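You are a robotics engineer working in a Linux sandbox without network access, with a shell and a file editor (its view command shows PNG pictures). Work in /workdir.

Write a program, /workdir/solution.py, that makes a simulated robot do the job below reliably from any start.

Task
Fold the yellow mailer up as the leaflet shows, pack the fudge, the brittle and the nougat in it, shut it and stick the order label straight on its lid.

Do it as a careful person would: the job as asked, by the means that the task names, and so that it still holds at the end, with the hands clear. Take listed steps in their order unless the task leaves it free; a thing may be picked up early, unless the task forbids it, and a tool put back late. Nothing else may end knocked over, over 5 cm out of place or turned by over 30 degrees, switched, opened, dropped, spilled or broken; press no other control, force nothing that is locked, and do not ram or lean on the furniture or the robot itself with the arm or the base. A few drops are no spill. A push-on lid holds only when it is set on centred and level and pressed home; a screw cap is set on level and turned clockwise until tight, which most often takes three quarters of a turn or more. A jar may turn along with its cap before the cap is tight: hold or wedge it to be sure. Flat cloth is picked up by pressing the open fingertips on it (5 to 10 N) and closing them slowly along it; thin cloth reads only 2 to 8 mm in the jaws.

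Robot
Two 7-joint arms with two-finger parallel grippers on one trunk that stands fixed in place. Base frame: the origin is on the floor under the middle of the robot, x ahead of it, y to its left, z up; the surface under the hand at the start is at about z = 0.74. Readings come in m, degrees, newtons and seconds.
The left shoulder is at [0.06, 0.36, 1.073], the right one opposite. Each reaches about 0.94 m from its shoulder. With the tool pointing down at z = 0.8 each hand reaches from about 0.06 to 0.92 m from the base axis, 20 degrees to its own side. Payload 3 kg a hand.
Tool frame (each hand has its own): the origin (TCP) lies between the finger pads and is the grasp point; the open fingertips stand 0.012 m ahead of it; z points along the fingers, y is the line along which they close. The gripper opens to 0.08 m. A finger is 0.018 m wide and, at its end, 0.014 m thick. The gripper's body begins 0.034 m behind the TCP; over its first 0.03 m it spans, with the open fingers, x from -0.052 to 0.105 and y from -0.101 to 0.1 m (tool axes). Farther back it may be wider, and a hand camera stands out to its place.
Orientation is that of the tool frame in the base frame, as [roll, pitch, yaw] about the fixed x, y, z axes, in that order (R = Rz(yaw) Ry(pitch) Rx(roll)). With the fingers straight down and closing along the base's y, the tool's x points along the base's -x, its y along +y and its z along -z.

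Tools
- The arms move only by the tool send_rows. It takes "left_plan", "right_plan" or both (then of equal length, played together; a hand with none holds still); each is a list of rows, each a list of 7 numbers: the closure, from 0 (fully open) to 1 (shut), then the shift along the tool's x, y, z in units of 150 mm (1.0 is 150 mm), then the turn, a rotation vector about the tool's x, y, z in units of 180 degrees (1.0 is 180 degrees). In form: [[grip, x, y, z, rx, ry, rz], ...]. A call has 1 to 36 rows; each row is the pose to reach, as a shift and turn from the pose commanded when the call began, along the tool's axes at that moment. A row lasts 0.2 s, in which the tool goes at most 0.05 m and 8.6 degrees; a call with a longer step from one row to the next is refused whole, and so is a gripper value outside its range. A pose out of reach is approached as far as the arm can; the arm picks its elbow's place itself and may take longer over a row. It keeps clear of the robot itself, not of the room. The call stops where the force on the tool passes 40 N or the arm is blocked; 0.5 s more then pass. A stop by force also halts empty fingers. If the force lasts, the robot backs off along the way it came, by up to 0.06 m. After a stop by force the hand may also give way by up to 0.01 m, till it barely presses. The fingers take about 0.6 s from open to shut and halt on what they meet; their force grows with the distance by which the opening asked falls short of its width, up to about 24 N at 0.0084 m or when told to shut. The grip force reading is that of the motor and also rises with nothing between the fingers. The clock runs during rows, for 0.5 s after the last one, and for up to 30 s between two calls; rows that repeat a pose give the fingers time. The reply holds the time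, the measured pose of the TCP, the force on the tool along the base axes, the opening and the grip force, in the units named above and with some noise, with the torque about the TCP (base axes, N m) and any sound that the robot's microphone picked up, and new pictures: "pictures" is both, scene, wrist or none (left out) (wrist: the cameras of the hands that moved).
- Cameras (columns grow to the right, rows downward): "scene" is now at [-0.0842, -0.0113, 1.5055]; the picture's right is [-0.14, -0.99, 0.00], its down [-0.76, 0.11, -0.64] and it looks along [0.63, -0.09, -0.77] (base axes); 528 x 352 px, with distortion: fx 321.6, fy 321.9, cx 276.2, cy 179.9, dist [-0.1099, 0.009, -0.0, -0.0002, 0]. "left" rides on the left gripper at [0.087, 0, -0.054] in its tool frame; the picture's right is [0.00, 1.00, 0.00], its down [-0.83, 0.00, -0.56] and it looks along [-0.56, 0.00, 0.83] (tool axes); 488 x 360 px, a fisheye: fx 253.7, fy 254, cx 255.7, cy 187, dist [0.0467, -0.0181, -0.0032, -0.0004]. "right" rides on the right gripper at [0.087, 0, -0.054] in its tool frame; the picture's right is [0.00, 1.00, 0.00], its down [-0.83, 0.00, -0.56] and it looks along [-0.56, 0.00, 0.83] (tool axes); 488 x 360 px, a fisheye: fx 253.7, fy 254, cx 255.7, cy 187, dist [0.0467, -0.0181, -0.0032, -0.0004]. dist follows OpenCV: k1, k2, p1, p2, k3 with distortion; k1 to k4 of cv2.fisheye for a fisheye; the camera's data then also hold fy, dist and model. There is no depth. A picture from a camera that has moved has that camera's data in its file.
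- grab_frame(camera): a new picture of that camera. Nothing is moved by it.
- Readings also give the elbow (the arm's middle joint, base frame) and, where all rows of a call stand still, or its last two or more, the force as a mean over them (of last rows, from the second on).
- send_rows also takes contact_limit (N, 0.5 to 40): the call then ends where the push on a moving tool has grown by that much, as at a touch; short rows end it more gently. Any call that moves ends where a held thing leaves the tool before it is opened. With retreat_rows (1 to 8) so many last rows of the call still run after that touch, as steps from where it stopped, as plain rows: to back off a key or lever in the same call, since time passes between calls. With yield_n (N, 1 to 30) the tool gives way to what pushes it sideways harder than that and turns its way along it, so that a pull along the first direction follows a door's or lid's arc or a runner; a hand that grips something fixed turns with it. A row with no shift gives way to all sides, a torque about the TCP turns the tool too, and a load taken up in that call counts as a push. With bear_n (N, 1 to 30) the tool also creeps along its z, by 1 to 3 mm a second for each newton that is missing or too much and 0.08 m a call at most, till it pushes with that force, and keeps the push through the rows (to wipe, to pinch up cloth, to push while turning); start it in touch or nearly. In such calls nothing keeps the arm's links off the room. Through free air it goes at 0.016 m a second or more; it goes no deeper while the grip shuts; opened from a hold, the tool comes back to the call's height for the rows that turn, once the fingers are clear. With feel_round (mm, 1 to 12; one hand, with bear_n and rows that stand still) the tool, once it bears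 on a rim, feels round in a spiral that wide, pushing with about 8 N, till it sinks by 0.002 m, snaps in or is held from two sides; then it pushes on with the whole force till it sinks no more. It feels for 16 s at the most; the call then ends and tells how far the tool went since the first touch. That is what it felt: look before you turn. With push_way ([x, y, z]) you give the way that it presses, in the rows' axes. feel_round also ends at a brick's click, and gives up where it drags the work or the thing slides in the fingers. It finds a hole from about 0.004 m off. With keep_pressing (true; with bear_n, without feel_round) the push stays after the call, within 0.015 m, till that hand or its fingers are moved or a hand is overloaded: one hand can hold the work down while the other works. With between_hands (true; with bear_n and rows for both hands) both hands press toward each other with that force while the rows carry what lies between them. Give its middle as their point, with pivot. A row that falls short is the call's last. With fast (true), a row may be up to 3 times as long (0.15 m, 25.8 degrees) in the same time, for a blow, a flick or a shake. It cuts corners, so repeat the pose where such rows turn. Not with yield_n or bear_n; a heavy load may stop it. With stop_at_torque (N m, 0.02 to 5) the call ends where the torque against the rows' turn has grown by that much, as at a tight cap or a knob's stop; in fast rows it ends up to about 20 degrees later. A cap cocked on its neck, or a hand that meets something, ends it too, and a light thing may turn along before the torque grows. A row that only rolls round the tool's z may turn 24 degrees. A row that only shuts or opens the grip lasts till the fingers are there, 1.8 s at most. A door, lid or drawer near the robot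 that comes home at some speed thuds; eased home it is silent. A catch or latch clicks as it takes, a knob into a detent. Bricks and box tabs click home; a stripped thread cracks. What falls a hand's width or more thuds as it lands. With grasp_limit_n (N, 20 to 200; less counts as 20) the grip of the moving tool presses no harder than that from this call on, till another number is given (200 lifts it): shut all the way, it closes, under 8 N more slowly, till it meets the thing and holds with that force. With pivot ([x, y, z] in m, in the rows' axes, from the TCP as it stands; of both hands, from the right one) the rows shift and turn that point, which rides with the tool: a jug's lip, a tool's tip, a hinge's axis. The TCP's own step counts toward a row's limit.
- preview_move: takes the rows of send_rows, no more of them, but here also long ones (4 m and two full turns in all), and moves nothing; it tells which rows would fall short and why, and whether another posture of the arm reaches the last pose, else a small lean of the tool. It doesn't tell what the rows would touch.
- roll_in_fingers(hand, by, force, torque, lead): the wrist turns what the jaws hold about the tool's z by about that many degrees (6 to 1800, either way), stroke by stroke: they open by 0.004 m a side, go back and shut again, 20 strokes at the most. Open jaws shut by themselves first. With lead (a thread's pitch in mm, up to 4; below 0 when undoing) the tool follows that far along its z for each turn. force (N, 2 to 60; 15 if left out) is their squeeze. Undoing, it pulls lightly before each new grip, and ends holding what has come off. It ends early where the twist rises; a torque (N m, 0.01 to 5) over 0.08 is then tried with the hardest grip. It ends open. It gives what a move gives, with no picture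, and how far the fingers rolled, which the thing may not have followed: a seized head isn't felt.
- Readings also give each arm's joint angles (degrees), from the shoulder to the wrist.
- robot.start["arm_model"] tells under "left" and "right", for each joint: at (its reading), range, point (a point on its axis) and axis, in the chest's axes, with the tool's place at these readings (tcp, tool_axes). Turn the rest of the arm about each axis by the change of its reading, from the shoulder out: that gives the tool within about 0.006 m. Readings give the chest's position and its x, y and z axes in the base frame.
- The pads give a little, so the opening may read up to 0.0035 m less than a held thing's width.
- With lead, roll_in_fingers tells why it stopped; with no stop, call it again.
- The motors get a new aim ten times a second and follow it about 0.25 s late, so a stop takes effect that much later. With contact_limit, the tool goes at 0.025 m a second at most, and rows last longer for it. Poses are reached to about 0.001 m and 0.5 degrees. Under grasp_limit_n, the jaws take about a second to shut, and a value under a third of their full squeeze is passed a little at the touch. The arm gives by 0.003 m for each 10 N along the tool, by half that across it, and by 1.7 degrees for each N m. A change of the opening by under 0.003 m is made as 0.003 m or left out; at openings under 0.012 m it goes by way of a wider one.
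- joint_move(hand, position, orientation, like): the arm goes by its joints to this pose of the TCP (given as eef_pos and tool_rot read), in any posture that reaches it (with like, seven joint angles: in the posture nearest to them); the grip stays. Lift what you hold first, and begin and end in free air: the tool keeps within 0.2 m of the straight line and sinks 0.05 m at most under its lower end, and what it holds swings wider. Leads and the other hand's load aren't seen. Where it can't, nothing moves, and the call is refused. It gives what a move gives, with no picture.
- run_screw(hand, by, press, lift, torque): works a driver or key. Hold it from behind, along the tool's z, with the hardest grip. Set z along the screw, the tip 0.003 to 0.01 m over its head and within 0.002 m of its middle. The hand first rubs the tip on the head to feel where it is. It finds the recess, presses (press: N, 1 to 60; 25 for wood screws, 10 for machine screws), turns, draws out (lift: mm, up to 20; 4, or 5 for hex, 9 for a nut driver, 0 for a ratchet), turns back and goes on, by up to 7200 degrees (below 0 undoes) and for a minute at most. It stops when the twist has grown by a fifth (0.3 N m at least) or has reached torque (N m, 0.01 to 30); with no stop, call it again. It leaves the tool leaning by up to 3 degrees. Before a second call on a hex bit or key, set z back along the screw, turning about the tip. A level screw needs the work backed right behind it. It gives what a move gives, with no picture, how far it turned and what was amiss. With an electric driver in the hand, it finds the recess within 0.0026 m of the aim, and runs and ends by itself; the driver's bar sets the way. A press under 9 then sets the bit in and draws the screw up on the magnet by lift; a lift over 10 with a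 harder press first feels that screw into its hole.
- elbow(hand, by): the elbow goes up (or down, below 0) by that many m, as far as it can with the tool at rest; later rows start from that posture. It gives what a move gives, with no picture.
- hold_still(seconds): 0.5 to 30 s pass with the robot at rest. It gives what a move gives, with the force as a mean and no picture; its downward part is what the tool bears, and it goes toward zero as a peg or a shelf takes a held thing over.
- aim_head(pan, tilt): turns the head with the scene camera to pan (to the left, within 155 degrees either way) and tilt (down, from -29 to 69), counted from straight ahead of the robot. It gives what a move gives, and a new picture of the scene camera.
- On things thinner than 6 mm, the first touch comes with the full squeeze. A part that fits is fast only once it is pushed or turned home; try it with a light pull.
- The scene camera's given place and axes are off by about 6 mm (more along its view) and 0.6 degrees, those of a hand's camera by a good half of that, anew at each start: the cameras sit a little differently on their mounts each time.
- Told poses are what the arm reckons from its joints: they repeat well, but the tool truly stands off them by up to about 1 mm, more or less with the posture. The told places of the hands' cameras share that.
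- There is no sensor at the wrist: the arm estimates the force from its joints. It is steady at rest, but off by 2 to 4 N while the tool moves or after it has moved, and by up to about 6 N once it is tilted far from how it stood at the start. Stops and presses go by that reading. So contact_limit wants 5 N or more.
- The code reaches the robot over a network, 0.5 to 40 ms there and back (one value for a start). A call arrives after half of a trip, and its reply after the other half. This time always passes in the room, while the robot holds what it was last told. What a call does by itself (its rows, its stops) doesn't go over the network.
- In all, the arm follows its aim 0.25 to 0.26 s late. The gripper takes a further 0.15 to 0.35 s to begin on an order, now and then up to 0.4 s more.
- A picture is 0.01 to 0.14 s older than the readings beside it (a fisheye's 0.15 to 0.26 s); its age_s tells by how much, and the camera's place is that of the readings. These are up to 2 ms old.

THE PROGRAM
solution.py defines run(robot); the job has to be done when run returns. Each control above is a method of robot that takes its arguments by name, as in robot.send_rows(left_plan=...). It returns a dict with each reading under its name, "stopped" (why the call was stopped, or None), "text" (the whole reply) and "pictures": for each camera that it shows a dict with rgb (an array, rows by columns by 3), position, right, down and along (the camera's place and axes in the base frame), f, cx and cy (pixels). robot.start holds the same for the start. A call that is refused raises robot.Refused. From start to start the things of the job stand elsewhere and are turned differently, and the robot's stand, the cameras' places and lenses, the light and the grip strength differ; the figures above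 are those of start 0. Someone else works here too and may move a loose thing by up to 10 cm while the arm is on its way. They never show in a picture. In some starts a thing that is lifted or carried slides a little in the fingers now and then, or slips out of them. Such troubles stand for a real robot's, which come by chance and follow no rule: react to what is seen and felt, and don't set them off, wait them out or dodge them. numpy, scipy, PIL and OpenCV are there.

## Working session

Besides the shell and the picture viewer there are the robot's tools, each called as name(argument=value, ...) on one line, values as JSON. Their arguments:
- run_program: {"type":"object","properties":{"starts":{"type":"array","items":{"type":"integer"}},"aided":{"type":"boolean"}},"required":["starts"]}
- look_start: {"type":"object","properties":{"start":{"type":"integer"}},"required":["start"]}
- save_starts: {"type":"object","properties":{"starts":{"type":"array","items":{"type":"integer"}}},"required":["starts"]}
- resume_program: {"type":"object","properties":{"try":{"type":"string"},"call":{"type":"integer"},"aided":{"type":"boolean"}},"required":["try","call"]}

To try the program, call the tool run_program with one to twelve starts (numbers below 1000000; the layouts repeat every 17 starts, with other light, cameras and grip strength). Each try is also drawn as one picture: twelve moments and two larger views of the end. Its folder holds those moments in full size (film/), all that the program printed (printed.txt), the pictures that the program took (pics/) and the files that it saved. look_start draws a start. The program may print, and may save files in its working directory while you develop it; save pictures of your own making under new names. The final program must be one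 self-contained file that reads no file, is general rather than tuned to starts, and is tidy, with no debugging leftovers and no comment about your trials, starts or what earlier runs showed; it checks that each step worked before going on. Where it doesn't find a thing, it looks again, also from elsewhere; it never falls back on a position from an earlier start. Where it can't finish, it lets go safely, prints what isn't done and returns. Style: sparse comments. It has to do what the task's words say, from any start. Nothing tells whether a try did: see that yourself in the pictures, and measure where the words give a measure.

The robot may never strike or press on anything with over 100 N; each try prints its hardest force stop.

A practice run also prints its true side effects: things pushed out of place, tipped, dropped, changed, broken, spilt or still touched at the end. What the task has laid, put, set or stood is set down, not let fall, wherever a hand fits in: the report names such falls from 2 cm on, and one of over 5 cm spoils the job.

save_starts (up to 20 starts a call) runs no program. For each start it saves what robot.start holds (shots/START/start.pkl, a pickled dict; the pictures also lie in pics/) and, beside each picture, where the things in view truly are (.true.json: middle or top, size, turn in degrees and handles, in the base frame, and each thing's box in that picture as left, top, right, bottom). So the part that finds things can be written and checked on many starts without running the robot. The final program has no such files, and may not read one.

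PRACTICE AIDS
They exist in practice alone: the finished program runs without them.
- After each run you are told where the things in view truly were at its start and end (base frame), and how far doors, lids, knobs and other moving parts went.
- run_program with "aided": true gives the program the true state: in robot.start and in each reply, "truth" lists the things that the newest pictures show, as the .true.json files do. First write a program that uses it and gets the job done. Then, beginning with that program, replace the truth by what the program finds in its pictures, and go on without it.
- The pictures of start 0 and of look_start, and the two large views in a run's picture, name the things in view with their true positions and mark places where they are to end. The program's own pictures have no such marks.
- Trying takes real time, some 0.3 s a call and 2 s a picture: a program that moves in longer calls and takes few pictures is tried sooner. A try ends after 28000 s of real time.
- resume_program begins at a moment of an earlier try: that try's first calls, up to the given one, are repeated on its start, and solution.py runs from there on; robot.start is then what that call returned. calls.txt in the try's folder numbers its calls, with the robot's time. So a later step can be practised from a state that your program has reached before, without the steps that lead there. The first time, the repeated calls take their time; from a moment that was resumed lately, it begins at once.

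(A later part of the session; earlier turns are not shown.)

```bash
cd /workdir; cat src/a_motion.py; cat dev/dbg.py
```

```text
"""Folds the mailer, packs the three sweets, shuts it and labels it. Lengths in mm, angles in degrees."""
import cv2
import numpy as np
from scipy import ndimage, optimize
from scipy.spatial.transform import Rotation

HANDS = ('left', 'right')
OTHER = {'left': 'right', 'right': 'left'}
TIP = 12.2
FINGER = 14.5
FLIP = np.diag([1., -1., -1.])


class Failed(Exception):
    pass


def sin(a):
    return np.sin(np.radians(a))


def cos(a):
    return np.cos(np.radians(a))


def wrap(a, span=360):
    return (a + span / 2) % span - span / 2


def heading(v):
    return np.degrees(np.arctan2(v[1], v[0]))


def turn(vector):
    return cv2.Rodrigues(np.radians(np.asarray(vector, float)))[0]


def spin(a):
    return turn((0, 0, a))


def tilt(lean):
    return turn((-lean[1], lean[0], 0))


class Pose:
    """A TCP place, the hand camera's bearing, the way the hand leans, and the jaws' opening."""

    def __init__(self, p, az, lean=(0, 0), gap=None):
        self.p, self.az, self.lean, self.gap = np.array(p, float), az, np.array(lean, float), gap

    @property
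    def R(self):
        return tilt(self.lean) @ spin(self.az) @ FLIP

    def but(self, shift=(0, 0, 0), **changes):
        return Pose(**{**vars(self), 'p': self.p + shift, **changes})


class Frame:
    """Level axes u, v, h with their origin on the table; with side = -1 the u axis is mirrored."""

    def __init__(self, origin, yaw, side=1):
        self.o, self.yaw, self.side = np.array(origin, float), wrap(yaw), side
        self.R = spin(yaw) * (side, 1, 1)

    def world(self, p):
        return self.o + np.asarray(p, float) @ self.R.T

    def local(self, p):
        return (np.asarray(p, float) - self.o) @ self.R

    def sub(self, u, v, yaw=0):
        return Frame(self.world((u, v, 0)), self.yaw + self.side * yaw, self.side)

    def half(self, side):
        return Frame(self.o, self.yaw, side)

    def pose(self, p, az, lean=(0, 0), gap=None, at=(0, 0)):
        """The pose that puts the point `at` of the fingertips' end plane on p."""
        tcp = np.array(p, float) - tilt(lean) @ (at[0], at[1], -TIP)
        return Pose(self.world(tcp), self.yaw + (az if self.side > 0 else 180 - az), self.R[:2, :2] @ lean, gap)


def unwind(hand, az):
    middle = 113 if hand == 'left' else -113
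    return middle + wrap(az - middle)


class Arms:
    def __init__(self, robot):
        self.robot, self.reply = robot, robot.start
        self.aim = {hand: self.measured(hand) for hand in HANDS}

    def gap(self, hand):
        return 1000 * self.reply[hand + '_finger_gap']

    def force(self, hand):
        return np.array(self.reply[hand + '_contact_force'])

    def measured(self, hand):
        R = Rotation.from_euler('xyz', self.reply[hand + '_tool_rot'], degrees=True).as_matrix()
        up = -R[:, 2]
        lean = up[:2] / max(np.hypot(*up[:2]), 1e-9) * np.degrees(np.arccos(min(1, up[2])))
        az = heading(tilt(lean).T @ R[:, 0])
        return Pose(1000 * np.array(self.reply[hand + '_eef_pos']), az, lean, self.gap(hand))

    def rows(self, hand, poses):
        p, R = self.aim[hand].p, self.aim[hand].R
        return [[float(np.clip(1 - q.gap / 80, 0, 1)), *map(float, (q.p - p) @ R / 150),
                 *map(float, Rotation.from_matrix(R.T @ q.R).as_rotvec() / np.pi)] for q in poses]

    def interpolate(self, ways, step, swing):
        last = {hand: self.aim[hand] for hand in ways}
        paths = {hand: [] for hand in ways}
        for i in range(max(map(len, ways.values()))):
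            legs, n = {}, 1
            for hand, way in ways.items():
                a, b = last[hand], way[min(i, len(way) - 1)]
                a = a.but(az=unwind(hand, a.az))
                b = b.but(az=unwind(hand, b.az), gap=a.gap if b.gap is None else b.gap)
                angle = abs(b.az - a.az) + np.linalg.norm(b.lean - a.lean)
                n = max(n, int(np.ceil(max(np.linalg.norm(b.p - a.p) / step, angle / swing) - 1e-6)))
                legs[hand], last[hand] = (a, b), b
            for hand, (a, b) in legs.items():
                paths[hand] += [Pose(a.p + t * (b.p - a.p), a.az + t * (b.az - a.az), a.lean + t * (b.lean - a.lean),
                                     a.gap + t * (b.gap - a.gap)) for t in np.arange(1, n + 1) / n]
        return paths

    def play(self, ways, step=45, swing=8.3, **options):
        """Moves each hand through its poses, in step with the other. False if the move was cut short."""
        paths = self.interpolate(ways, step, swing)
        total = len(next(iter(paths.values())))
        size = 20 if any(np.ptp([q.az for q in path]) > 150 for path in paths.values()) else 36
        for i in range(0, total, size):
            plans = {hand + '_plan': self.rows(hand, path[i:i + size]) for hand, path in paths.items()}
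            self.reply = self.robot.send_rows(**plans, **options)
            for hand, path in paths.items():
                self.aim[hand] = path[i:i + size][-1]
            short = 'as far as the arm can' in self.reply['text']
            if short or self.reply['stopped']:
                for hand in HANDS if self.reply['stopped'] else paths:
                    self.aim[hand] = self.measured(hand).but(gap=self.aim[hand].gap)
                return False
        return True

    def go(self, hand, *way, **options):
        return self.play({hand: way}, **options)

    def grip(self, hand, gap, **options):
        pose = self.aim[hand].but(gap=gap)
        return self.go(hand, pose, pose, **options)

    def wait(self, seconds):
        self.reply = self.robot.hold_still(seconds=seconds)

LOG=[]
def log(*a):
    LOG.append(' '.join(str(x) for x in a))
    if QUIET: print(LOG[-1])
    else: open('log.txt','w').write('\n'.join(LOG)+'\n')
QUIET=False
KNOWN={}
def short(n): return ''.join(w[0] for w in n[14:].split())
def note(r):
    for t in r.get('truth') or []: KNOWN[t['name']]=t
def angs(r): return {short(t['name']):t['now'] for t in r.get('truth') or [] if 'now' in t}
def true_box(r):
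    note(r); t=KNOWN['yellow mailer']; return Frame((t['centre'][0]*1000,t['centre'][1]*1000,740),t['yaw'])
def rep(a,tag,F=None):
    r=a.reply; note(r); t=KNOWN.get('yellow mailer'); s=''
    if F is None and t: F=true_box(r)
    for h in HANDS:
        m=a.measured(h); p=F.local(m.p) if F else m.p
        if p[2]<200 or not F: s+=f" {h[0].upper()}{np.round(p,1).tolist()} F{np.round(a.force(h)@F.R if F else a.force(h),1).tolist()} g{a.gap(h):.1f}/{r[h+'_grip_force']:.0f}".replace(', ',',')
    for x in r.get('truth') or []:
        if x['name'].endswith('lid wing') and abs(x['now'])<20 and 'bw' not in angs(r) and F: s=f" bw~{np.degrees(np.arccos(np.clip((F.local(np.array(x['centre'])*1000)[1]-58.9)/116,-1,1)))-KNOWN.get('yellow mailer lid',{}).get('now',0)/2:.0f}"+s; break
    extra=[l[:200] for l in r['text'].split('\n') if 'as far as' in l or 'sound' in l or 'heard' in l]
    log(tag,r['time_s'],' '.join(f'{k}={v:.{int(abs(v)<5)}f}' for k,v in angs(r).items() if abs(v)>0.4),f"[{t['centre'][0]*1000:.0f},{t['centre'][1]*1000:.0f},{t['centre'][2]*1000:.0f} y{t['yaw']} t{t['tilt']}]" if t else '',s,(r['stopped'] or '')[:60],*extra,a.robot.notes() if QUIET else '')
    if QUIET and tag[-1]=='!': a.robot.shot(tag,**getattr(a.robot,'view',{}))
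```

```bash
cd /workdir; cat dev/f4.py; cat dev/g1.py; cat dev/x4.py; cat dev/x5.py; ls runs | tail -8
```

```text
def arc(a0, a1, by=8):
    return np.linspace(a0, a1, int(np.ceil(abs(a1 - a0) / by)) + 1)

def corner(H, v, h, yaw=20):
    """An upright hand, camera outward and turned by yaw, whose leading fingertip corner is at (0, v, h)."""
    return H.pose((0, v, h), yaw - 90, (0, 0), 0, at=(0, 8.75 * cos(yaw) + 13.3 * abs(sin(yaw))))

def behind(H, L, t, lean=15, bite=12, gap=40, push=1):
    """The hand whose fingertips reach `bite` past the edge of a panel of length L that stands at the angle t."""
    v, h = -(L - push) * cos(t) - 1.4 * sin(t), L * sin(t) + 1.4 - 1.4 * cos(t)
    pitch = min(np.interp(t, (85, 130), (lean, 24)), 15 + 0.45 * max(h - bite * (sin(t) if t > 90 else 1), 0))
    along = max(t, 90 - pitch)
    bite = min(bite, (h - 1.5 - 17.5 * sin(pitch)) / sin(along))
    return H.pose((0, v + bite * cos(along), h - bite * sin(along)), -90, (0, -pitch), gap, at=(0, 8.75))

def crack(a, hand, H, L, hold, top, by, pre):
    other = OTHER[hand]
    holder = hold(H.sub(0, 2))
    a.play({hand: [corner(H, -L - 7, 80), corner(H, -L - 7, 7)], other: [holder.but((0, 0, 80)), holder.but((0, 0, 7))]})
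    a.go(hand, corner(H, -L - 7, -0.4), corner(H, -L + 2, -0.4), step=2.5); rep(a, 'touch')
    a.go(other, holder.but((0, 0, -7)), step=2.2); rep(a, 'hold')
    H = H.sub(0, 2)
    on = lambda t, r: corner(H, -r * cos(t), r * sin(t) - 0.4)
    a.go(hand, on(0, L - pre[0]), step=2); rep(a, 'pre')
    for t0, t1 in ((0, top / 2), (top / 2, top)):
        a.go(hand, *[on(t, L - np.interp(t, (0, 20), pre)) for t in arc(t0, t1, by)[1:]]); rep(a, 'c%d!' % t1)
    a.wait(1); a.go(hand, on(top * 0.9, L - 2), on(top * 0.8, L + 2), *[on(t, L + 14) for t in arc(top * 0.7, top * 0.4)], step=15); rep(a, 'let go!')
    return H

def front(a, B, hand):
    L = 58.4
    H = crack(a, hand, B.sub(-25, -58.9), L, lambda H: H.pose((0, 96, 2.8), 90, (0, 18), 70, at=(0, 8.75)), 45, 2.5, (3, 3))
    a.go(hand, behind(H, L, 16, push=-12), behind(H, L, 16), step=8); rep(a, 'in!')
    for t0, t1 in ((16, 55), (55, 90), (90, 135)):
        a.go(hand, *[behind(H, L, t) for t in arc(t0, t1, 5)[1:]]); rep(a, 'f%d!' % t1)
    a.go(hand, *[behind(H, L, t, bite=14).but((0, 0, -np.interp(t, (134, 153), (0, 7)))) for t in arc(136, 154, 2)], step=2); rep(a, 'over')
    a.wait(8); rep(a, 'held')
    a.go(hand, *[behind(H, L + 3, t) for t in arc(145, 75)], behind(H, L + 50, 65)); rep(a, 'off!')
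    a.go(OTHER[hand], a.aim[OTHER[hand]].but((0, 0, 110))); rep(a, 'free')

def back(a, B, hand):
    other = OTHER[hand]; L = 226.6
    H = crack(a, hand, B.sub(0, 58.9, 180), L, lambda H: H.pose((0, 76, 2.8), 90, (0, -4), 70, at=(0, -8.75)), 36, 1.3, (2, 3))
    at = lambda t, **k: behind(H, L, t, **{'bite': 22, 'push': VAR[1], 'lean': VAR[0], **k})
    a.go(hand, at(4, push=-10), step=15); a.go(hand, at(4), step=6); rep(a, 'in!')
    for t0, t1, by in ((4, 30, 2), (30, 45, 3), (45, 60, 3), (60, 84, 4)):
        a.go(hand, *map(at, arc(t0, t1, by)[1:])); rep(a, 'b%d!' % t1)
    a.wait(2)
    a.go(hand, *[at(t, push=-2) for t in arc(76, 26, 6)]); rep(a, 'rest!')
    side = 1 if H.R[0, 0] * SIDE > 0 else -1
    holder = H.pose((side * 190, 59, 2.8), 90 - 90 * side, (side * 15, 0), 70, at=(side * 8.75, 0))
    a.go(other, a.aim[other].but((0, 0, 90)), holder.but((0, 0, 90)), holder.but((0, 0, 7)))
    a.go(other, holder.but((0, 0, -5)), step=2.2); rep(a, 'side!')
    a.go(hand, *map(at, arc(26, 125, 5)[1:])); rep(a, 'b125!')
    low = lambda t: behind(H, L, t, lean=24, bite=176, push=2).but((0, 0, -np.interp(t, (134, 147), (0, 6.5))))
    a.go(hand, at(125, lean=24), low(125), step=15); rep(a, 'slid!')
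    a.go(hand, *map(low, arc(125, 149, 2)), step=2.5); rep(a, 'over!')
    for t in arc(153, TOP, 4):
        a.wait(4); a.go(hand, low(t), step=1.5); rep(a, 'over%d' % t)
    a.wait(8); rep(a, 'held')
    a.go(hand, *[low(t) for t in arc(TOP, 118, 5)], low(115).but(H.R @ (0, -80, 10)), step=8); rep(a, 'off!')
    a.play({hand: [a.aim[hand].but(H.R @ (0, -20, 130))], other: [holder.but((0, 0, 100))]}); rep(a, 'end!')
HAND = {1: 'right', -1: 'left'}
def arc(a0, a1, by=8):
    return np.linspace(a0, a1, int(np.ceil(abs(a1 - a0) / by)) + 1)

def clamp(B, side, h=32, gap=0):
    return B.half(side).pose((74, -58.9, h), 0, (8, 0), gap)

def hold(a, B, side, press=3):
    hand = HAND[side]
    a.go(hand, clamp(B, side, 90, 40).but(B.R @ (0, -4, 0)), clamp(B, side, 32, 40).but(B.R @ (0, -4, 0)))
    a.go(hand, clamp(B, side, 32, 14), clamp(B, side), clamp(B, side), clamp(B, side))
    if press: a.go(hand, clamp(B, side, 32 - press), step=2)

def release(a, B, side):
    hand = HAND[side]
    a.go(hand, clamp(B, side), clamp(B, side, 32, 30), clamp(B, side, 32, 30), clamp(B, side, 100, 30))

def carry(a, B, G, side):
    hold(a, B, side, 0); rep(a, 'pinched!')
    a.go(HAND[side], *[clamp(Frame(B.o + t * (G.o - B.o), B.yaw + t * wrap(G.yaw - B.yaw)), side) for t in np.linspace(0, 1, 6)], step=20, swing=5)

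BACK_EAR = np.array([(-55, 44, 30, 15, 32, -3, 78), (-25, 46, 30, 15, 32, -3, 78), (0, 48, 32, 13, 30, 0, 78), (30, 48, 30, -5, 28, 0, 72), (60, 46, 35, -45, 24, -13, 56),
                     (100, 36, 38, -75, 14, -15, 40), (135, 36, 38, -84, 8, -12, 28)]).T
def ear_pose(S, k, t, r, h, az, lean, gap, wall=90):
    """The outer or hind fingertip behind an ear (k = 1 front, -1 back) that stands at the angle t."""
    along, push = np.array([cos(t), k * sin(t)]), np.array([-sin(t), k * cos(t)])
    x, y = np.array([cos(az), sin(az)]), np.array([-sin(az), cos(az)])
    p = np.array([94.9, -k * 58.9]) + r * along - (8.75 * abs(push @ x) + 6.65 * abs(push @ y) + 1.4) * push
    p[1] -= k * (h + 8) * cos(wall)
    return S.pose((*(p - 8 * sin(np.array(lean))), h), az, lean, gap, at=y * (gap / 2 + 6.65))

def ears(a, B, side):
    S, hand = B.half(side), HAND[side]
    def b(t):
        r, h, az, out, fore, gap = (np.interp(t, BACK_EAR[0], x) for x in BACK_EAR[1:])
        return ear_pose(S, -1, t, r, h, az, (out, fore), gap)
    a.go(hand, b(-55).but(S.R @ (50, 0, 70)), b(-55).but(S.R @ (30, 0, 10)), b(-55)); rep(a, 'be!')
    for t0, t1 in ((-55, 0), (0, 45), (45, 90), (90, 135)):
        a.go(hand, *map(b, arc(t0, t1, 8)[1:])); rep(a, 'be%d!' % t1)
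    a.wait(3)
    a.go(hand, *map(b, arc(125, 70, 12)), b(70).but(S.R @ (10, -10, 50))); rep(a, 'be off!')
    f = lambda t: ear_pose(S, 1, t, 30, 37, 0, (0, 0), 76)
    a.go(hand, f(-50).but((0, 0, 50)), f(-50)); rep(a, 'fe!')
    for t0, t1 in ((-50, 90), (90, 145)):
        a.go(hand, *map(f, arc(t0, t1, 10)[1:])); rep(a, 'fe%d!' % t1)
    a.wait(3)
    a.go(hand, *map(f, arc(130, 60, 12)), f(60).but((0, 0, 60))); rep(a, 'fe off!')

def straighten(a, B, side):
    poke = lambda v, out=0: B.half(side).pose((122 + out, v, 130), 0, (30, 0), 0, at=(0, -13.3))
    a.go(HAND[side], poke(20, 70), poke(115, 70), poke(115)); rep(a, 'behind!')
    a.go(HAND[side], poke(45), poke(45), poke(70), step=8); rep(a, 'poked!')
    a.go(HAND[side], poke(70, 70)); rep(a, 'away')

def rolled(B, side, t, h=32):
    """The holder's pose with the blank tipped by t about the side crease next to it."""
    u, z = 98.3 - 24.3 * cos(t) + h * sin(t), 24.3 * sin(t) + h * cos(t)
    return B.half(side).pose((u, -58.9, z), 0, (8 + t, 0), 0)

def wall_pose(S, t, push=2):
    """Shut fingers that carry the edge of the straight side strip at the angle t."""
    lean, az, bite = np.interp(t, (10, 30, 60, 95), (20, 25, 20, 5)), np.interp(t, (35, 75), (0, -90)), np.interp(t, (10, 35), (14, 17))
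    edge = (98.3, 1.4) + (123.7 - push) * np.array([cos(t), sin(t)]) + 1.4 * np.array([sin(t), -cos(t)])
    along = max(t, 90 - lean)
    u, h = edge - bite * np.array([cos(along), sin(along)])
    return S.pose((u, np.interp(t, (45, 92), (-5, -22)), h), az, (lean, 0), 0, at=(-8.75 * abs(cos(az)) - 13.3 * abs(sin(az)), 0))

def over_pose(S, k, r, gap, t=91):
    """The inner fingertip on the inner wall, which is folded over by k."""
    d = lambda x: np.array([cos(x), sin(x)])
    u, h = (98.3, 1.4) + 59.1 * d(t) + 6.7 * d(t + k / 2) + r * d(t + k) + 1.4 * d(t + k - 90)
    return S.pose((u, -22, h), -90, (0, 0), gap, at=(-13.3 - gap / 2, 0))

def side_wall(a, B, side, first):
    S, hand, other = B.half(side), HAND[side], HAND[-side]
    a.go(other, rolled(B, -side, 9).but((0, 0, 2)), step=3, swing=3); rep(a, 'rolled!')
    a.go(hand, wall_pose(S, 10, -20).but((0, 0, 80)), wall_pose(S, 10, -20), wall_pose(S, 10, -8), wall_pose(S, 10)); rep(a, 'under!')
    a.go(other, clamp(B, -side, 33), step=3, swing=2); a.go(other, clamp(B, -side, 29), step=1.5); rep(a, 'lowered!')
    a.go(hand, *[wall_pose(S, t) for t in arc(10, 45, 3)[1:]]); rep(a, 's45!')
    if first:
        a.go(hand, *[wall_pose(S, t) for t in arc(45, 20, 5)[1:]], wall_pose(S, 18, -30), wall_pose(S, 18, -30).but((0, 0, 100))); rep(a, 'left')
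        straighten(a, B, side)
        a.go(hand, wall_pose(S, 12, -30).but((0, 0, 100)), wall_pose(S, 12, -30), wall_pose(S, 12)); rep(a, 'back')
        a.go(hand, *[wall_pose(S, t) for t in arc(12, 45, 4)[1:]]); rep(a, 's45!')
    for t0, t1 in ((45, 60), (60, 75), (75, 92)):
        a.go(hand, *[wall_pose(S, t) for t in arc(t0, t1, 5)[1:]]); rep(a, 's%d!' % t1)
    a.go(hand, *[over_pose(S, 35, 46, 56).but(gap=g) for g in (0, 14, 28, 42, 56, 56, 56)]); rep(a, 'open!')
    at = lambda u, h, gap, roll=0, fore=0: S.pose((u, -22, h), -90, (roll, fore), gap)
    a.go(hand, *[over_pose(S, k, 46, 56) for k in arc(35, 80, 6)[1:]], at(86, 53, 56), step=8); rep(a, 'flat!')
    a.go(hand, at(81, 52, 44), at(81, 52, 44), step=5); rep(a, 'astride!')
    a.go(hand, at(82, 22, 42, -7), step=6); rep(a, 'down!')
    a.go(hand, *[at(100.5 - max(g, 12) / 2, 22, g, -7) for g in (35, 28, 21, 13, 13, 13, 13)]); rep(a, 'near!')
    a.go(hand, at(94, 19, 13, -3), step=2)
    a.go(hand, at(94, 10, 13, -3), step=2); rep(a, 'palm')
    a.go(hand, *[at(95, 10, 0, -3)] * 5); rep(a, 'shut!')
    a.wait(4); rep(a, 'waited')
    a.go(hand, *[at(95, 17, 20)] * 5); rep(a, 'opened')
    a.go(hand, at(95, 17, 20), step=2)
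    a.go(hand, at(95, 7, 20), step=2); rep(a, 'home!')
    a.go(hand, at(95, 22, 20), at(93, 90, 30)); rep(a, 'done!')

def body(a, B):
    a.go('right', a.aim['right'].but((0, -60, 60)), Pose((520, -330, 1000), -90)); a.go('left', a.aim['left'].but((0, 60, 100)), clamp(B, -1, 200, 40))
    G = Frame((620, 0, 740), -90)
    carry(a, B, G, -1); rep(a, 'carried!')
    a.go('left', clamp(G, -1, 29), step=2); rep(a, 'pressed')
    ears(a, G, 1); rest(a, G)

def rest(a, G):
    side_wall(a, G, 1, True)
    if abs(angs(a.reply).get('riw', 90) - 90) > 8 or angs(a.reply).get('row', 99) < 80: return
    G = true_box(a.reply); hold(a, G, 1); rep(a, 'held!')
    ears(a, G, -1); side_wall(a, G, -1, False)
    release(a, G, 1)
    a.go('left', clamp(G, -1, 160, 40).but(G.R @ (-150, 0, 0))); a.go('right', clamp(G, 1, 160, 40).but(G.R @ (150, 0, 0))); rep(a, 'box!')

def run(robot):
    a = Arms(robot); body(a, true_box(a.reply))
def run(robot):
    global HOLD, SIDE, VAR, TOP; TOP = 164
    HOLD = 4; SIDE = -1; VAR = (35, 2)
    a = Arms(robot); B = true_box(a.reply)
    front(a, B, 'left')
    back(a, true_box(a.reply), 'right')
    body(a, true_box(a.reply))
def run(robot):
    a = Arms(robot); G = Frame((620, 0, 740), -90); a.aim['left'] = clamp(G, -1, 29); rest(a, G)
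039_start9
040_start9
041_start9
042_start9
043_start9
044_start9
045_start9
046_start9
```

```bash
cd /workdir; cat lg lf; ls runs/045_start9; sed -n 1,40p runs/045_start9/log.txt | cut -c1-230; grep -c . runs/045_start9/calls.txt; sed -n 1,60p runs/045_start9/calls.txt | cut -c1-110
```

```text
#!/bin/bash
# lg START [p]: log of the latest run on that start (p: with hand positions)
d=$(ls -d /workdir/runs/*_start$1 | tail -1); echo $d
if [ "$2" = p ]; then cut -c1-230 $d/log.txt; else sed -E 's/ g[0-9.]+\/[0-9]+//g; s/ ([LR])\[[^]]*\] F/ \1/g' $d/log.txt | cut -c1-200; fi
#!/bin/bash
./lg $1 $2 | sed -E 's/ (low|lwt|liw|row|rwt|riw|rlw|llw|tf)=-?[0-2]\.[0-9]//g; s/ \[[-0-9,]+ y[-0-9.]+ t0\]//; s/ +/ /g' | cut -c1-${W:-150}
calls.txt
film
film.png
log.txt
pics
printed.txt
solution.py
touch 5.8  [629,-4,742 y-172.0 t0]  L[-25.4,-130.9,11.8] F[0.3,-2.1,2.6] g0.0/21 R[-25.0,31.8,24.0] F[-0.9,-0.8,-1.2] g71.0/0  
hold 7.7  [629,-4,741 y-172.0 t0]  L[-25.3,-131.0,11.8] F[-1.6,-1.2,1.8] g0.0/21 R[-25.8,31.8,17.0] F[7.1,1.4,14.6] g71.0/0  
pre 8.6  [629,-4,741 y-172.0 t0]  L[-25.5,-130.3,11.7] F[-0.0,-5.8,1.6] g0.0/20 R[-26.5,32.1,17.2] F[3.6,0.8,12.8] g71.0/0  
c22! 10.9 fw=10 bw=2.9 low=0.5 row=0.5 [629,-5,744 y-171.0 t3]  L[-27.4,-128.1,30.7] F[-2.0,-7.2,-1.2] g0.0/21 R[-26.1,32.1,18.2] F[5.2,2.1,15.1] g71.0/0  
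c45! 13.2 fw=37 bw=1.0 low=0.9 row=0.9 [630,-6,743 y-171.0 t1]  L[-27.1,-117.6,50.0] F[-4.9,-6.8,0.7] g0.0/20 R[-25.8,32.1,17.4] F[3.1,5.1,13.5] g71.0/0  
let go! 16.2 fw=15 low=0.9 row=0.9 [630,-6,741 y-171.0 t0]  L[-26.4,-143.2,34.5] F[-1.8,-0.0,1.5] g0.0/20 R[-25.8,32.1,17.0] F[2.9,4.8,13.4] g71.0/0  
in! 18.1 fw=15 low=0.9 row=0.9 [630,-6,741 y-171.0 t0]  L[-26.9,-126.4,15.6] F[-3.4,-0.7,0.0] g39.9/0 R[-25.8,32.1,17.0] F[2.3,4.2,12.7] g71.0/0  
f55! 20.2 fw=50 low=0.9 row=0.9 [631,-6,742 y-172.0 t0]  L[-24.2,-107.5,45.8] F[0.6,-6.1,0.3] g39.9/0 R[-25.5,31.7,17.0] F[1.6,4.3,12.0] g71.0/0  
f90! 22.2 fw=85 low=0.9 row=0.9 [631,-6,741 y-172.0 t0]  L[-24.6,-76.7,57.9] F[-3.4,-4.3,0.4] g39.9/0 R[-25.5,31.7,17.0] F[2.1,5.0,13.1] g71.0/0  
f135! 24.5 fw=130 [631,-6,741 y-172.0 t0]  L[-25.1,-44.3,45.0] F[-4.2,-2.6,5.1] g39.9/0 R[-25.5,31.7,17.0] F[2.0,4.8,12.9] g71.0/0  
over 28.8 fw=148 lfe=-30 rfe=-30 [631,-6,741 y-172.0 t0]  L[-24.3,-36.2,32.8] F[1.9,-2.6,19.7] g39.9/0 R[-25.5,31.7,17.0] F[0.7,4.4,11.9] g71.0/0  
held 37.3 fw=153 lfe=-51 rfe=-51 [631,-6,741 y-172.0 t0]  L[-24.5,-34.5,29.7] F[-1.0,2.0,12.6] g39.9/0 R[-25.7,31.6,17.0] F[1.1,4.5,12.4] g71.0/0  
off! 40.2 fw=90 lfe=-26 rfe=-26 [631,-6,741 y-172.0 t0]  L[-23.1,-116.7,97.4] F[-2.5,-1.0,-1.3] g39.9/0 R[-25.7,31.6,17.0] F[2.0,5.1,12.7] g71.0/0  
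free 41.3 fw=90 lfe=-26 rfe=-26 [630,-6,741 y-172.0 t0]  L[-24.5,-116.5,96.8] F[-2.2,-0.9,-0.6] g39.9/0 R[-24.4,29.9,119.3] F[-0.9,0.6,0.2] g71.0/0  
touch 45.6 fw=90 lfe=-26 rfe=-26 [630,-5,742 y-172.0 t0]  L[0.6,-26.1,22.3] F[-1.7,-1.0,1.8] g69.9/0 R[0.6,297.8,12.3] F[-0.3,1.3,-0.9] g0.0/21  
hold 47.6 fw=90 lfe=-26 rfe=-26 [630,-5,741 y-172.0 t0]  L[-0.4,-25.6,15.0] F[2.4,-5.6,15.9] g70.1/0 R[0.8,298.1,12.6] F[-0.6,1.9,-1.1] g0.0/22  
pre 48.3 fw=90 lfe=-26 rfe=-26 [630,-5,741 y-172.0 t0]  L[-0.4,-25.6,15.0] F[2.2,-5.4,15.8] g70.1/1 R[0.7,297.7,12.5] F[0.7,5.5,1.1] g0.0/22  
c18! 51.6 fw=90 tf=3.1 bw=10 l=10 lfe=-26 rfe=-26 [630,-5,741 y-172.0 t0]  L[-0.5,-25.6,15.0] F[2.0,-5.6,16.0] g70.1/0 R[0.5,285.8,81.7] F[0.9,5.3,1.6] g0.0/21  
c36! 55.2 fw=90 bw=0.9 lfe=-26 rfe=-26 tf=0.6 l=3.1 [631,-5,741 y-172.0 t0]  L[0.4,-25.9,15.3] F[-1.9,-0.7,1.7] g69.9/0 R[1.3,251.7,143.0] F[0.0,0.9,0.5] g0.0/21 stopped in row 14 (left hand): the force on the tool passed  
let go! 58.8 fw=90 tf=0.6 bw=1.0 lfe=-26 rfe=-26 l=3.1 [631,-5,741 y-172.0 t0]  L[0.5,-25.7,15.3] F[-1.6,-0.7,1.6] g69.9/0 R[0.9,303.8,72.0] F[0.5,-0.3,1.4] g0.0/21  
in! 61.3 tf=0.6 fw=90 bw=1.0 l=3.1 rfe=-26 lfe=-26 [631,-2,741 y-172.0 t0]  L[0.8,-22.8,15.3] F[-2.0,-0.0,0.5] g69.9/0 R[1.9,294.8,15.6] F[-0.9,1.7,0.3] g39.9/0  
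b30! 64.4 tf=2.5 fw=90 bw=13 l=16 rfe=-26 lfe=-26 [629,11,742 y-172.0 t1]  L[0.5,-9.9,15.9] F[-1.7,-1.7,2.6] g69.9/0 R[1.3,271.9,100.4] F[-0.0,1.4,-0.3] g39.9/0  
b45! 66.0 tf=4.4 fw=90 bw=23 l=22 rfe=-26 lfe=-26 [629,10,743 y-172.0 t1]  L[0.4,-10.8,16.5] F[-1.5,-2.1,3.8] g69.9/0 R[1.4,235.0,148.0] F[-0.3,0.5,-0.8] g39.9/0  
b60! 67.5 tf=4.4 fw=90 bw=38 l=22 rfe=-26 lfe=-26 [630,10,743 y-172.0 t2]  L[1.3,-10.9,17.0] F[-0.9,-2.8,5.2] g69.9/0 R[2.7,189.5,183.4] F[-0.5,2.1,0.0] g39.9/0  
b84! 69.2 tf=4.2 fw=90 bw=63 l=22 rfe=-26 lfe=-26 [630,10,742 y-172.0 t1]  L[1.3,-10.8,16.0] F[-2.0,-1.9,3.7] g69.9/0  
rest! 74.2 fw=90 tf=1.4 bw=28 l=8 rfe=-26 lfe=-26 [629,11,741 y-172.0 t0]  L[0.5,-10.0,15.3] F[-1.4,-1.8,4.1] g70.1/0 R[1.6,281.5,86.8] F[-0.3,-0.5,-0.6] g39.9/0  
side! 79.8 tf=1.4 rfe=-26 l=8 bw=28 [630,10,742 y-172.0 t0]  L[187.2,14.3,16.5] F[-0.1,-1.4,12.0] g69.7/0 R[2.6,280.7,86.6] F[1.0,-0.6,-0.2] g39.9/0  
b125! 84.4 tf=1.4 l=17 rfe=-26 fw=90 [630,10,742 y-172.0 t0]  bw~118 L[187.2,14.3,16.4] F[-0.0,-3.8,12.7] g69.7/0 R[2.3,-29.0,176.9] F[0.3,-0.5,0.0] g39.9/0  
slid! 87.4 bw=105 l=9 rfe=-26 fw=90 [630,11,742 y-172.0 t0]  L[187.2,15.4,16.4] F[-0.2,-4.3,14.5] g69.7/0 R[2.6,62.1,51.1] F[0.4,3.1,2.2] g39.9/0  
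over! 91.7 bw=136 rbe=-1.4 l=9 fw=90 rfe=-26 lbe=-1.4 [630,12,741 y-171.0 t0]  L[187.4,13.0,16.5] F[-0.6,-0.7,11.9] g69.9/0 R[3.1,48.7,33.7] F[-1.4,3.6,10.3] g40.3/1  
over153 97.3 bw=140 rbe=-7 l=9 fw=90 rfe=-26 lbe=-7 [630,12,741 y-171.0 t0]  L[187.4,13.0,16.5] F[-0.8,-0.6,11.6] g69.9/0 R[3.0,47.0,31.8] F[2.2,4.3,14.7] g40.3/1  
over156 102.9 bw=143 rbe=-14 l=9 fw=90 rfe=-26 lbe=-14 [630,12,741 y-171.0 t0]  L[187.4,13.0,16.5] F[-0.9,-0.8,11.8] g69.9/0 R[2.7,45.9,30.4] F[2.7,4.7,16.3] g40.3/1  
over160 108.5 bw=146 rbe=-21 l=9 fw=90 rfe=-26 lbe=-21 [630,12,741 y-171.0 t0]  L[187.4,13.0,16.5] F[-1.4,-0.3,11.3] g69.9/0 R[2.8,44.8,29.0] F[4.9,6.1,20.5] g40.3/1  
over164 114.1 bw=149 rbe=-29 l=7 fw=90 rfe=-26 lbe=-29 [630,12,741 y-171.0 t0]  L[187.4,13.0,16.5] F[-1.5,-0.4,11.2] g69.9/0 R[2.7,43.8,27.9] F[6.4,5.6,22.4] g40.3/1  
held 122.6 bw=151 rbe=-40 l=2.8 fw=90 rfe=-26 lbe=-40 [630,12,741 y-171.0 t0]  L[187.4,13.0,16.5] F[-1.4,-0.6,11.6] g69.9/0 R[2.6,43.0,26.9] F[4.5,3.9,19.5] g40.3/0  
off! 127.5 rbe=-20 bw=91 rfe=-26 l=8 lbe=-20 [630,12,742 y-171.0 t0]  L[187.3,13.1,16.5] F[-0.7,-1.2,11.9] g69.9/0 R[5.5,148.8,65.8] F[0.4,0.8,0.2] g39.9/0  
end! 128.6 rbe=-20 tf=1.0 rfe=-26 l=8 bw=91 [629,12,742 y-171.0 t0]  L[185.7,12.2,115.6] F[-1.4,0.5,0.5] g69.9/0 R[4.6,169.8,195.0] F[-1.8,-0.7,-1.1] g39.9/0  
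pinched! 140.9 lfe=-26 fw=90 lbe=-20 bw=87 l=9 rfe=-26 [629,11,742 y-171.0 t0]  L[-76.3,-59.2,45.0] F[-1.6,-0.6,1.0] g2.9/28  
carried! 145.6 lfe=-26 fw=90 lbe=-20 bw=86 l=8 rfe=-26 [620,-1,742 y-90.0 t0]  L[-77.1,-58.6,45.2] F[-0.5,1.8,0.9] g2.9/27  
pressed 146.5 lfe=-26 fw=90 lbe=-20 bw=86 l=8 rfe=-26 [621,-1,742 y-90.0 t0]  L[-76.9,-59.1,45.0] F[-0.5,0.4,7.1] g2.9/28  
88
1 3.9 s send_rows
2 5.8 s send_rows
3 7.7 s send_rows
4 8.6 s send_rows
5 10.9 s send_rows
6 13.2 s send_rows
7 14.7 s hold_still
8 16.2 s send_rows
9 18.1 s send_rows
10 20.2 s send_rows
11 22.2 s send_rows
12 24.5 s send_rows
13 28.8 s send_rows
14 37.3 s hold_still
15 40.2 s send_rows
16 41.3 s send_rows
17 43.8 s send_rows
18 45.6 s send_rows
19 47.6 s send_rows
20 48.3 s send_rows
21 51.6 s send_rows
22 55.2 s send_rows
23 56.7 s hold_still
24 58.8 s send_rows
25 60.4 s send_rows
26 61.3 s send_rows
27 64.4 s send_rows
28 66.0 s send_rows
29 67.5 s send_rows
30 69.2 s send_rows
31 71.7 s hold_still
32 74.2 s send_rows
33 78.1 s send_rows
34 79.8 s send_rows
35 84.4 s send_rows
36 87.4 s send_rows
37 91.7 s send_rows
38 96.2 s hold_still
39 97.3 s send_rows
40 101.8 s hold_still
41 102.9 s send_rows
42 107.4 s hold_still
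43 108.5 s send_rows
44 113.0 s hold_still
45 114.1 s send_rows
46 122.6 s hold_still
47 127.5 s send_rows
48 128.6 s send_rows
49 130.3 s send_rows
50 135.3 s send_rows
51 137.4 s send_rows
52 138.4 s send_rows
53 140.9 s send_rows
54 145.6 s send_rows
55 146.5 s send_rows
56 149.8 s send_rows
57 152.4 s send_rows
58 154.5 s send_rows
59 157.1 s send_rows
60 160.7 s send_rows
```

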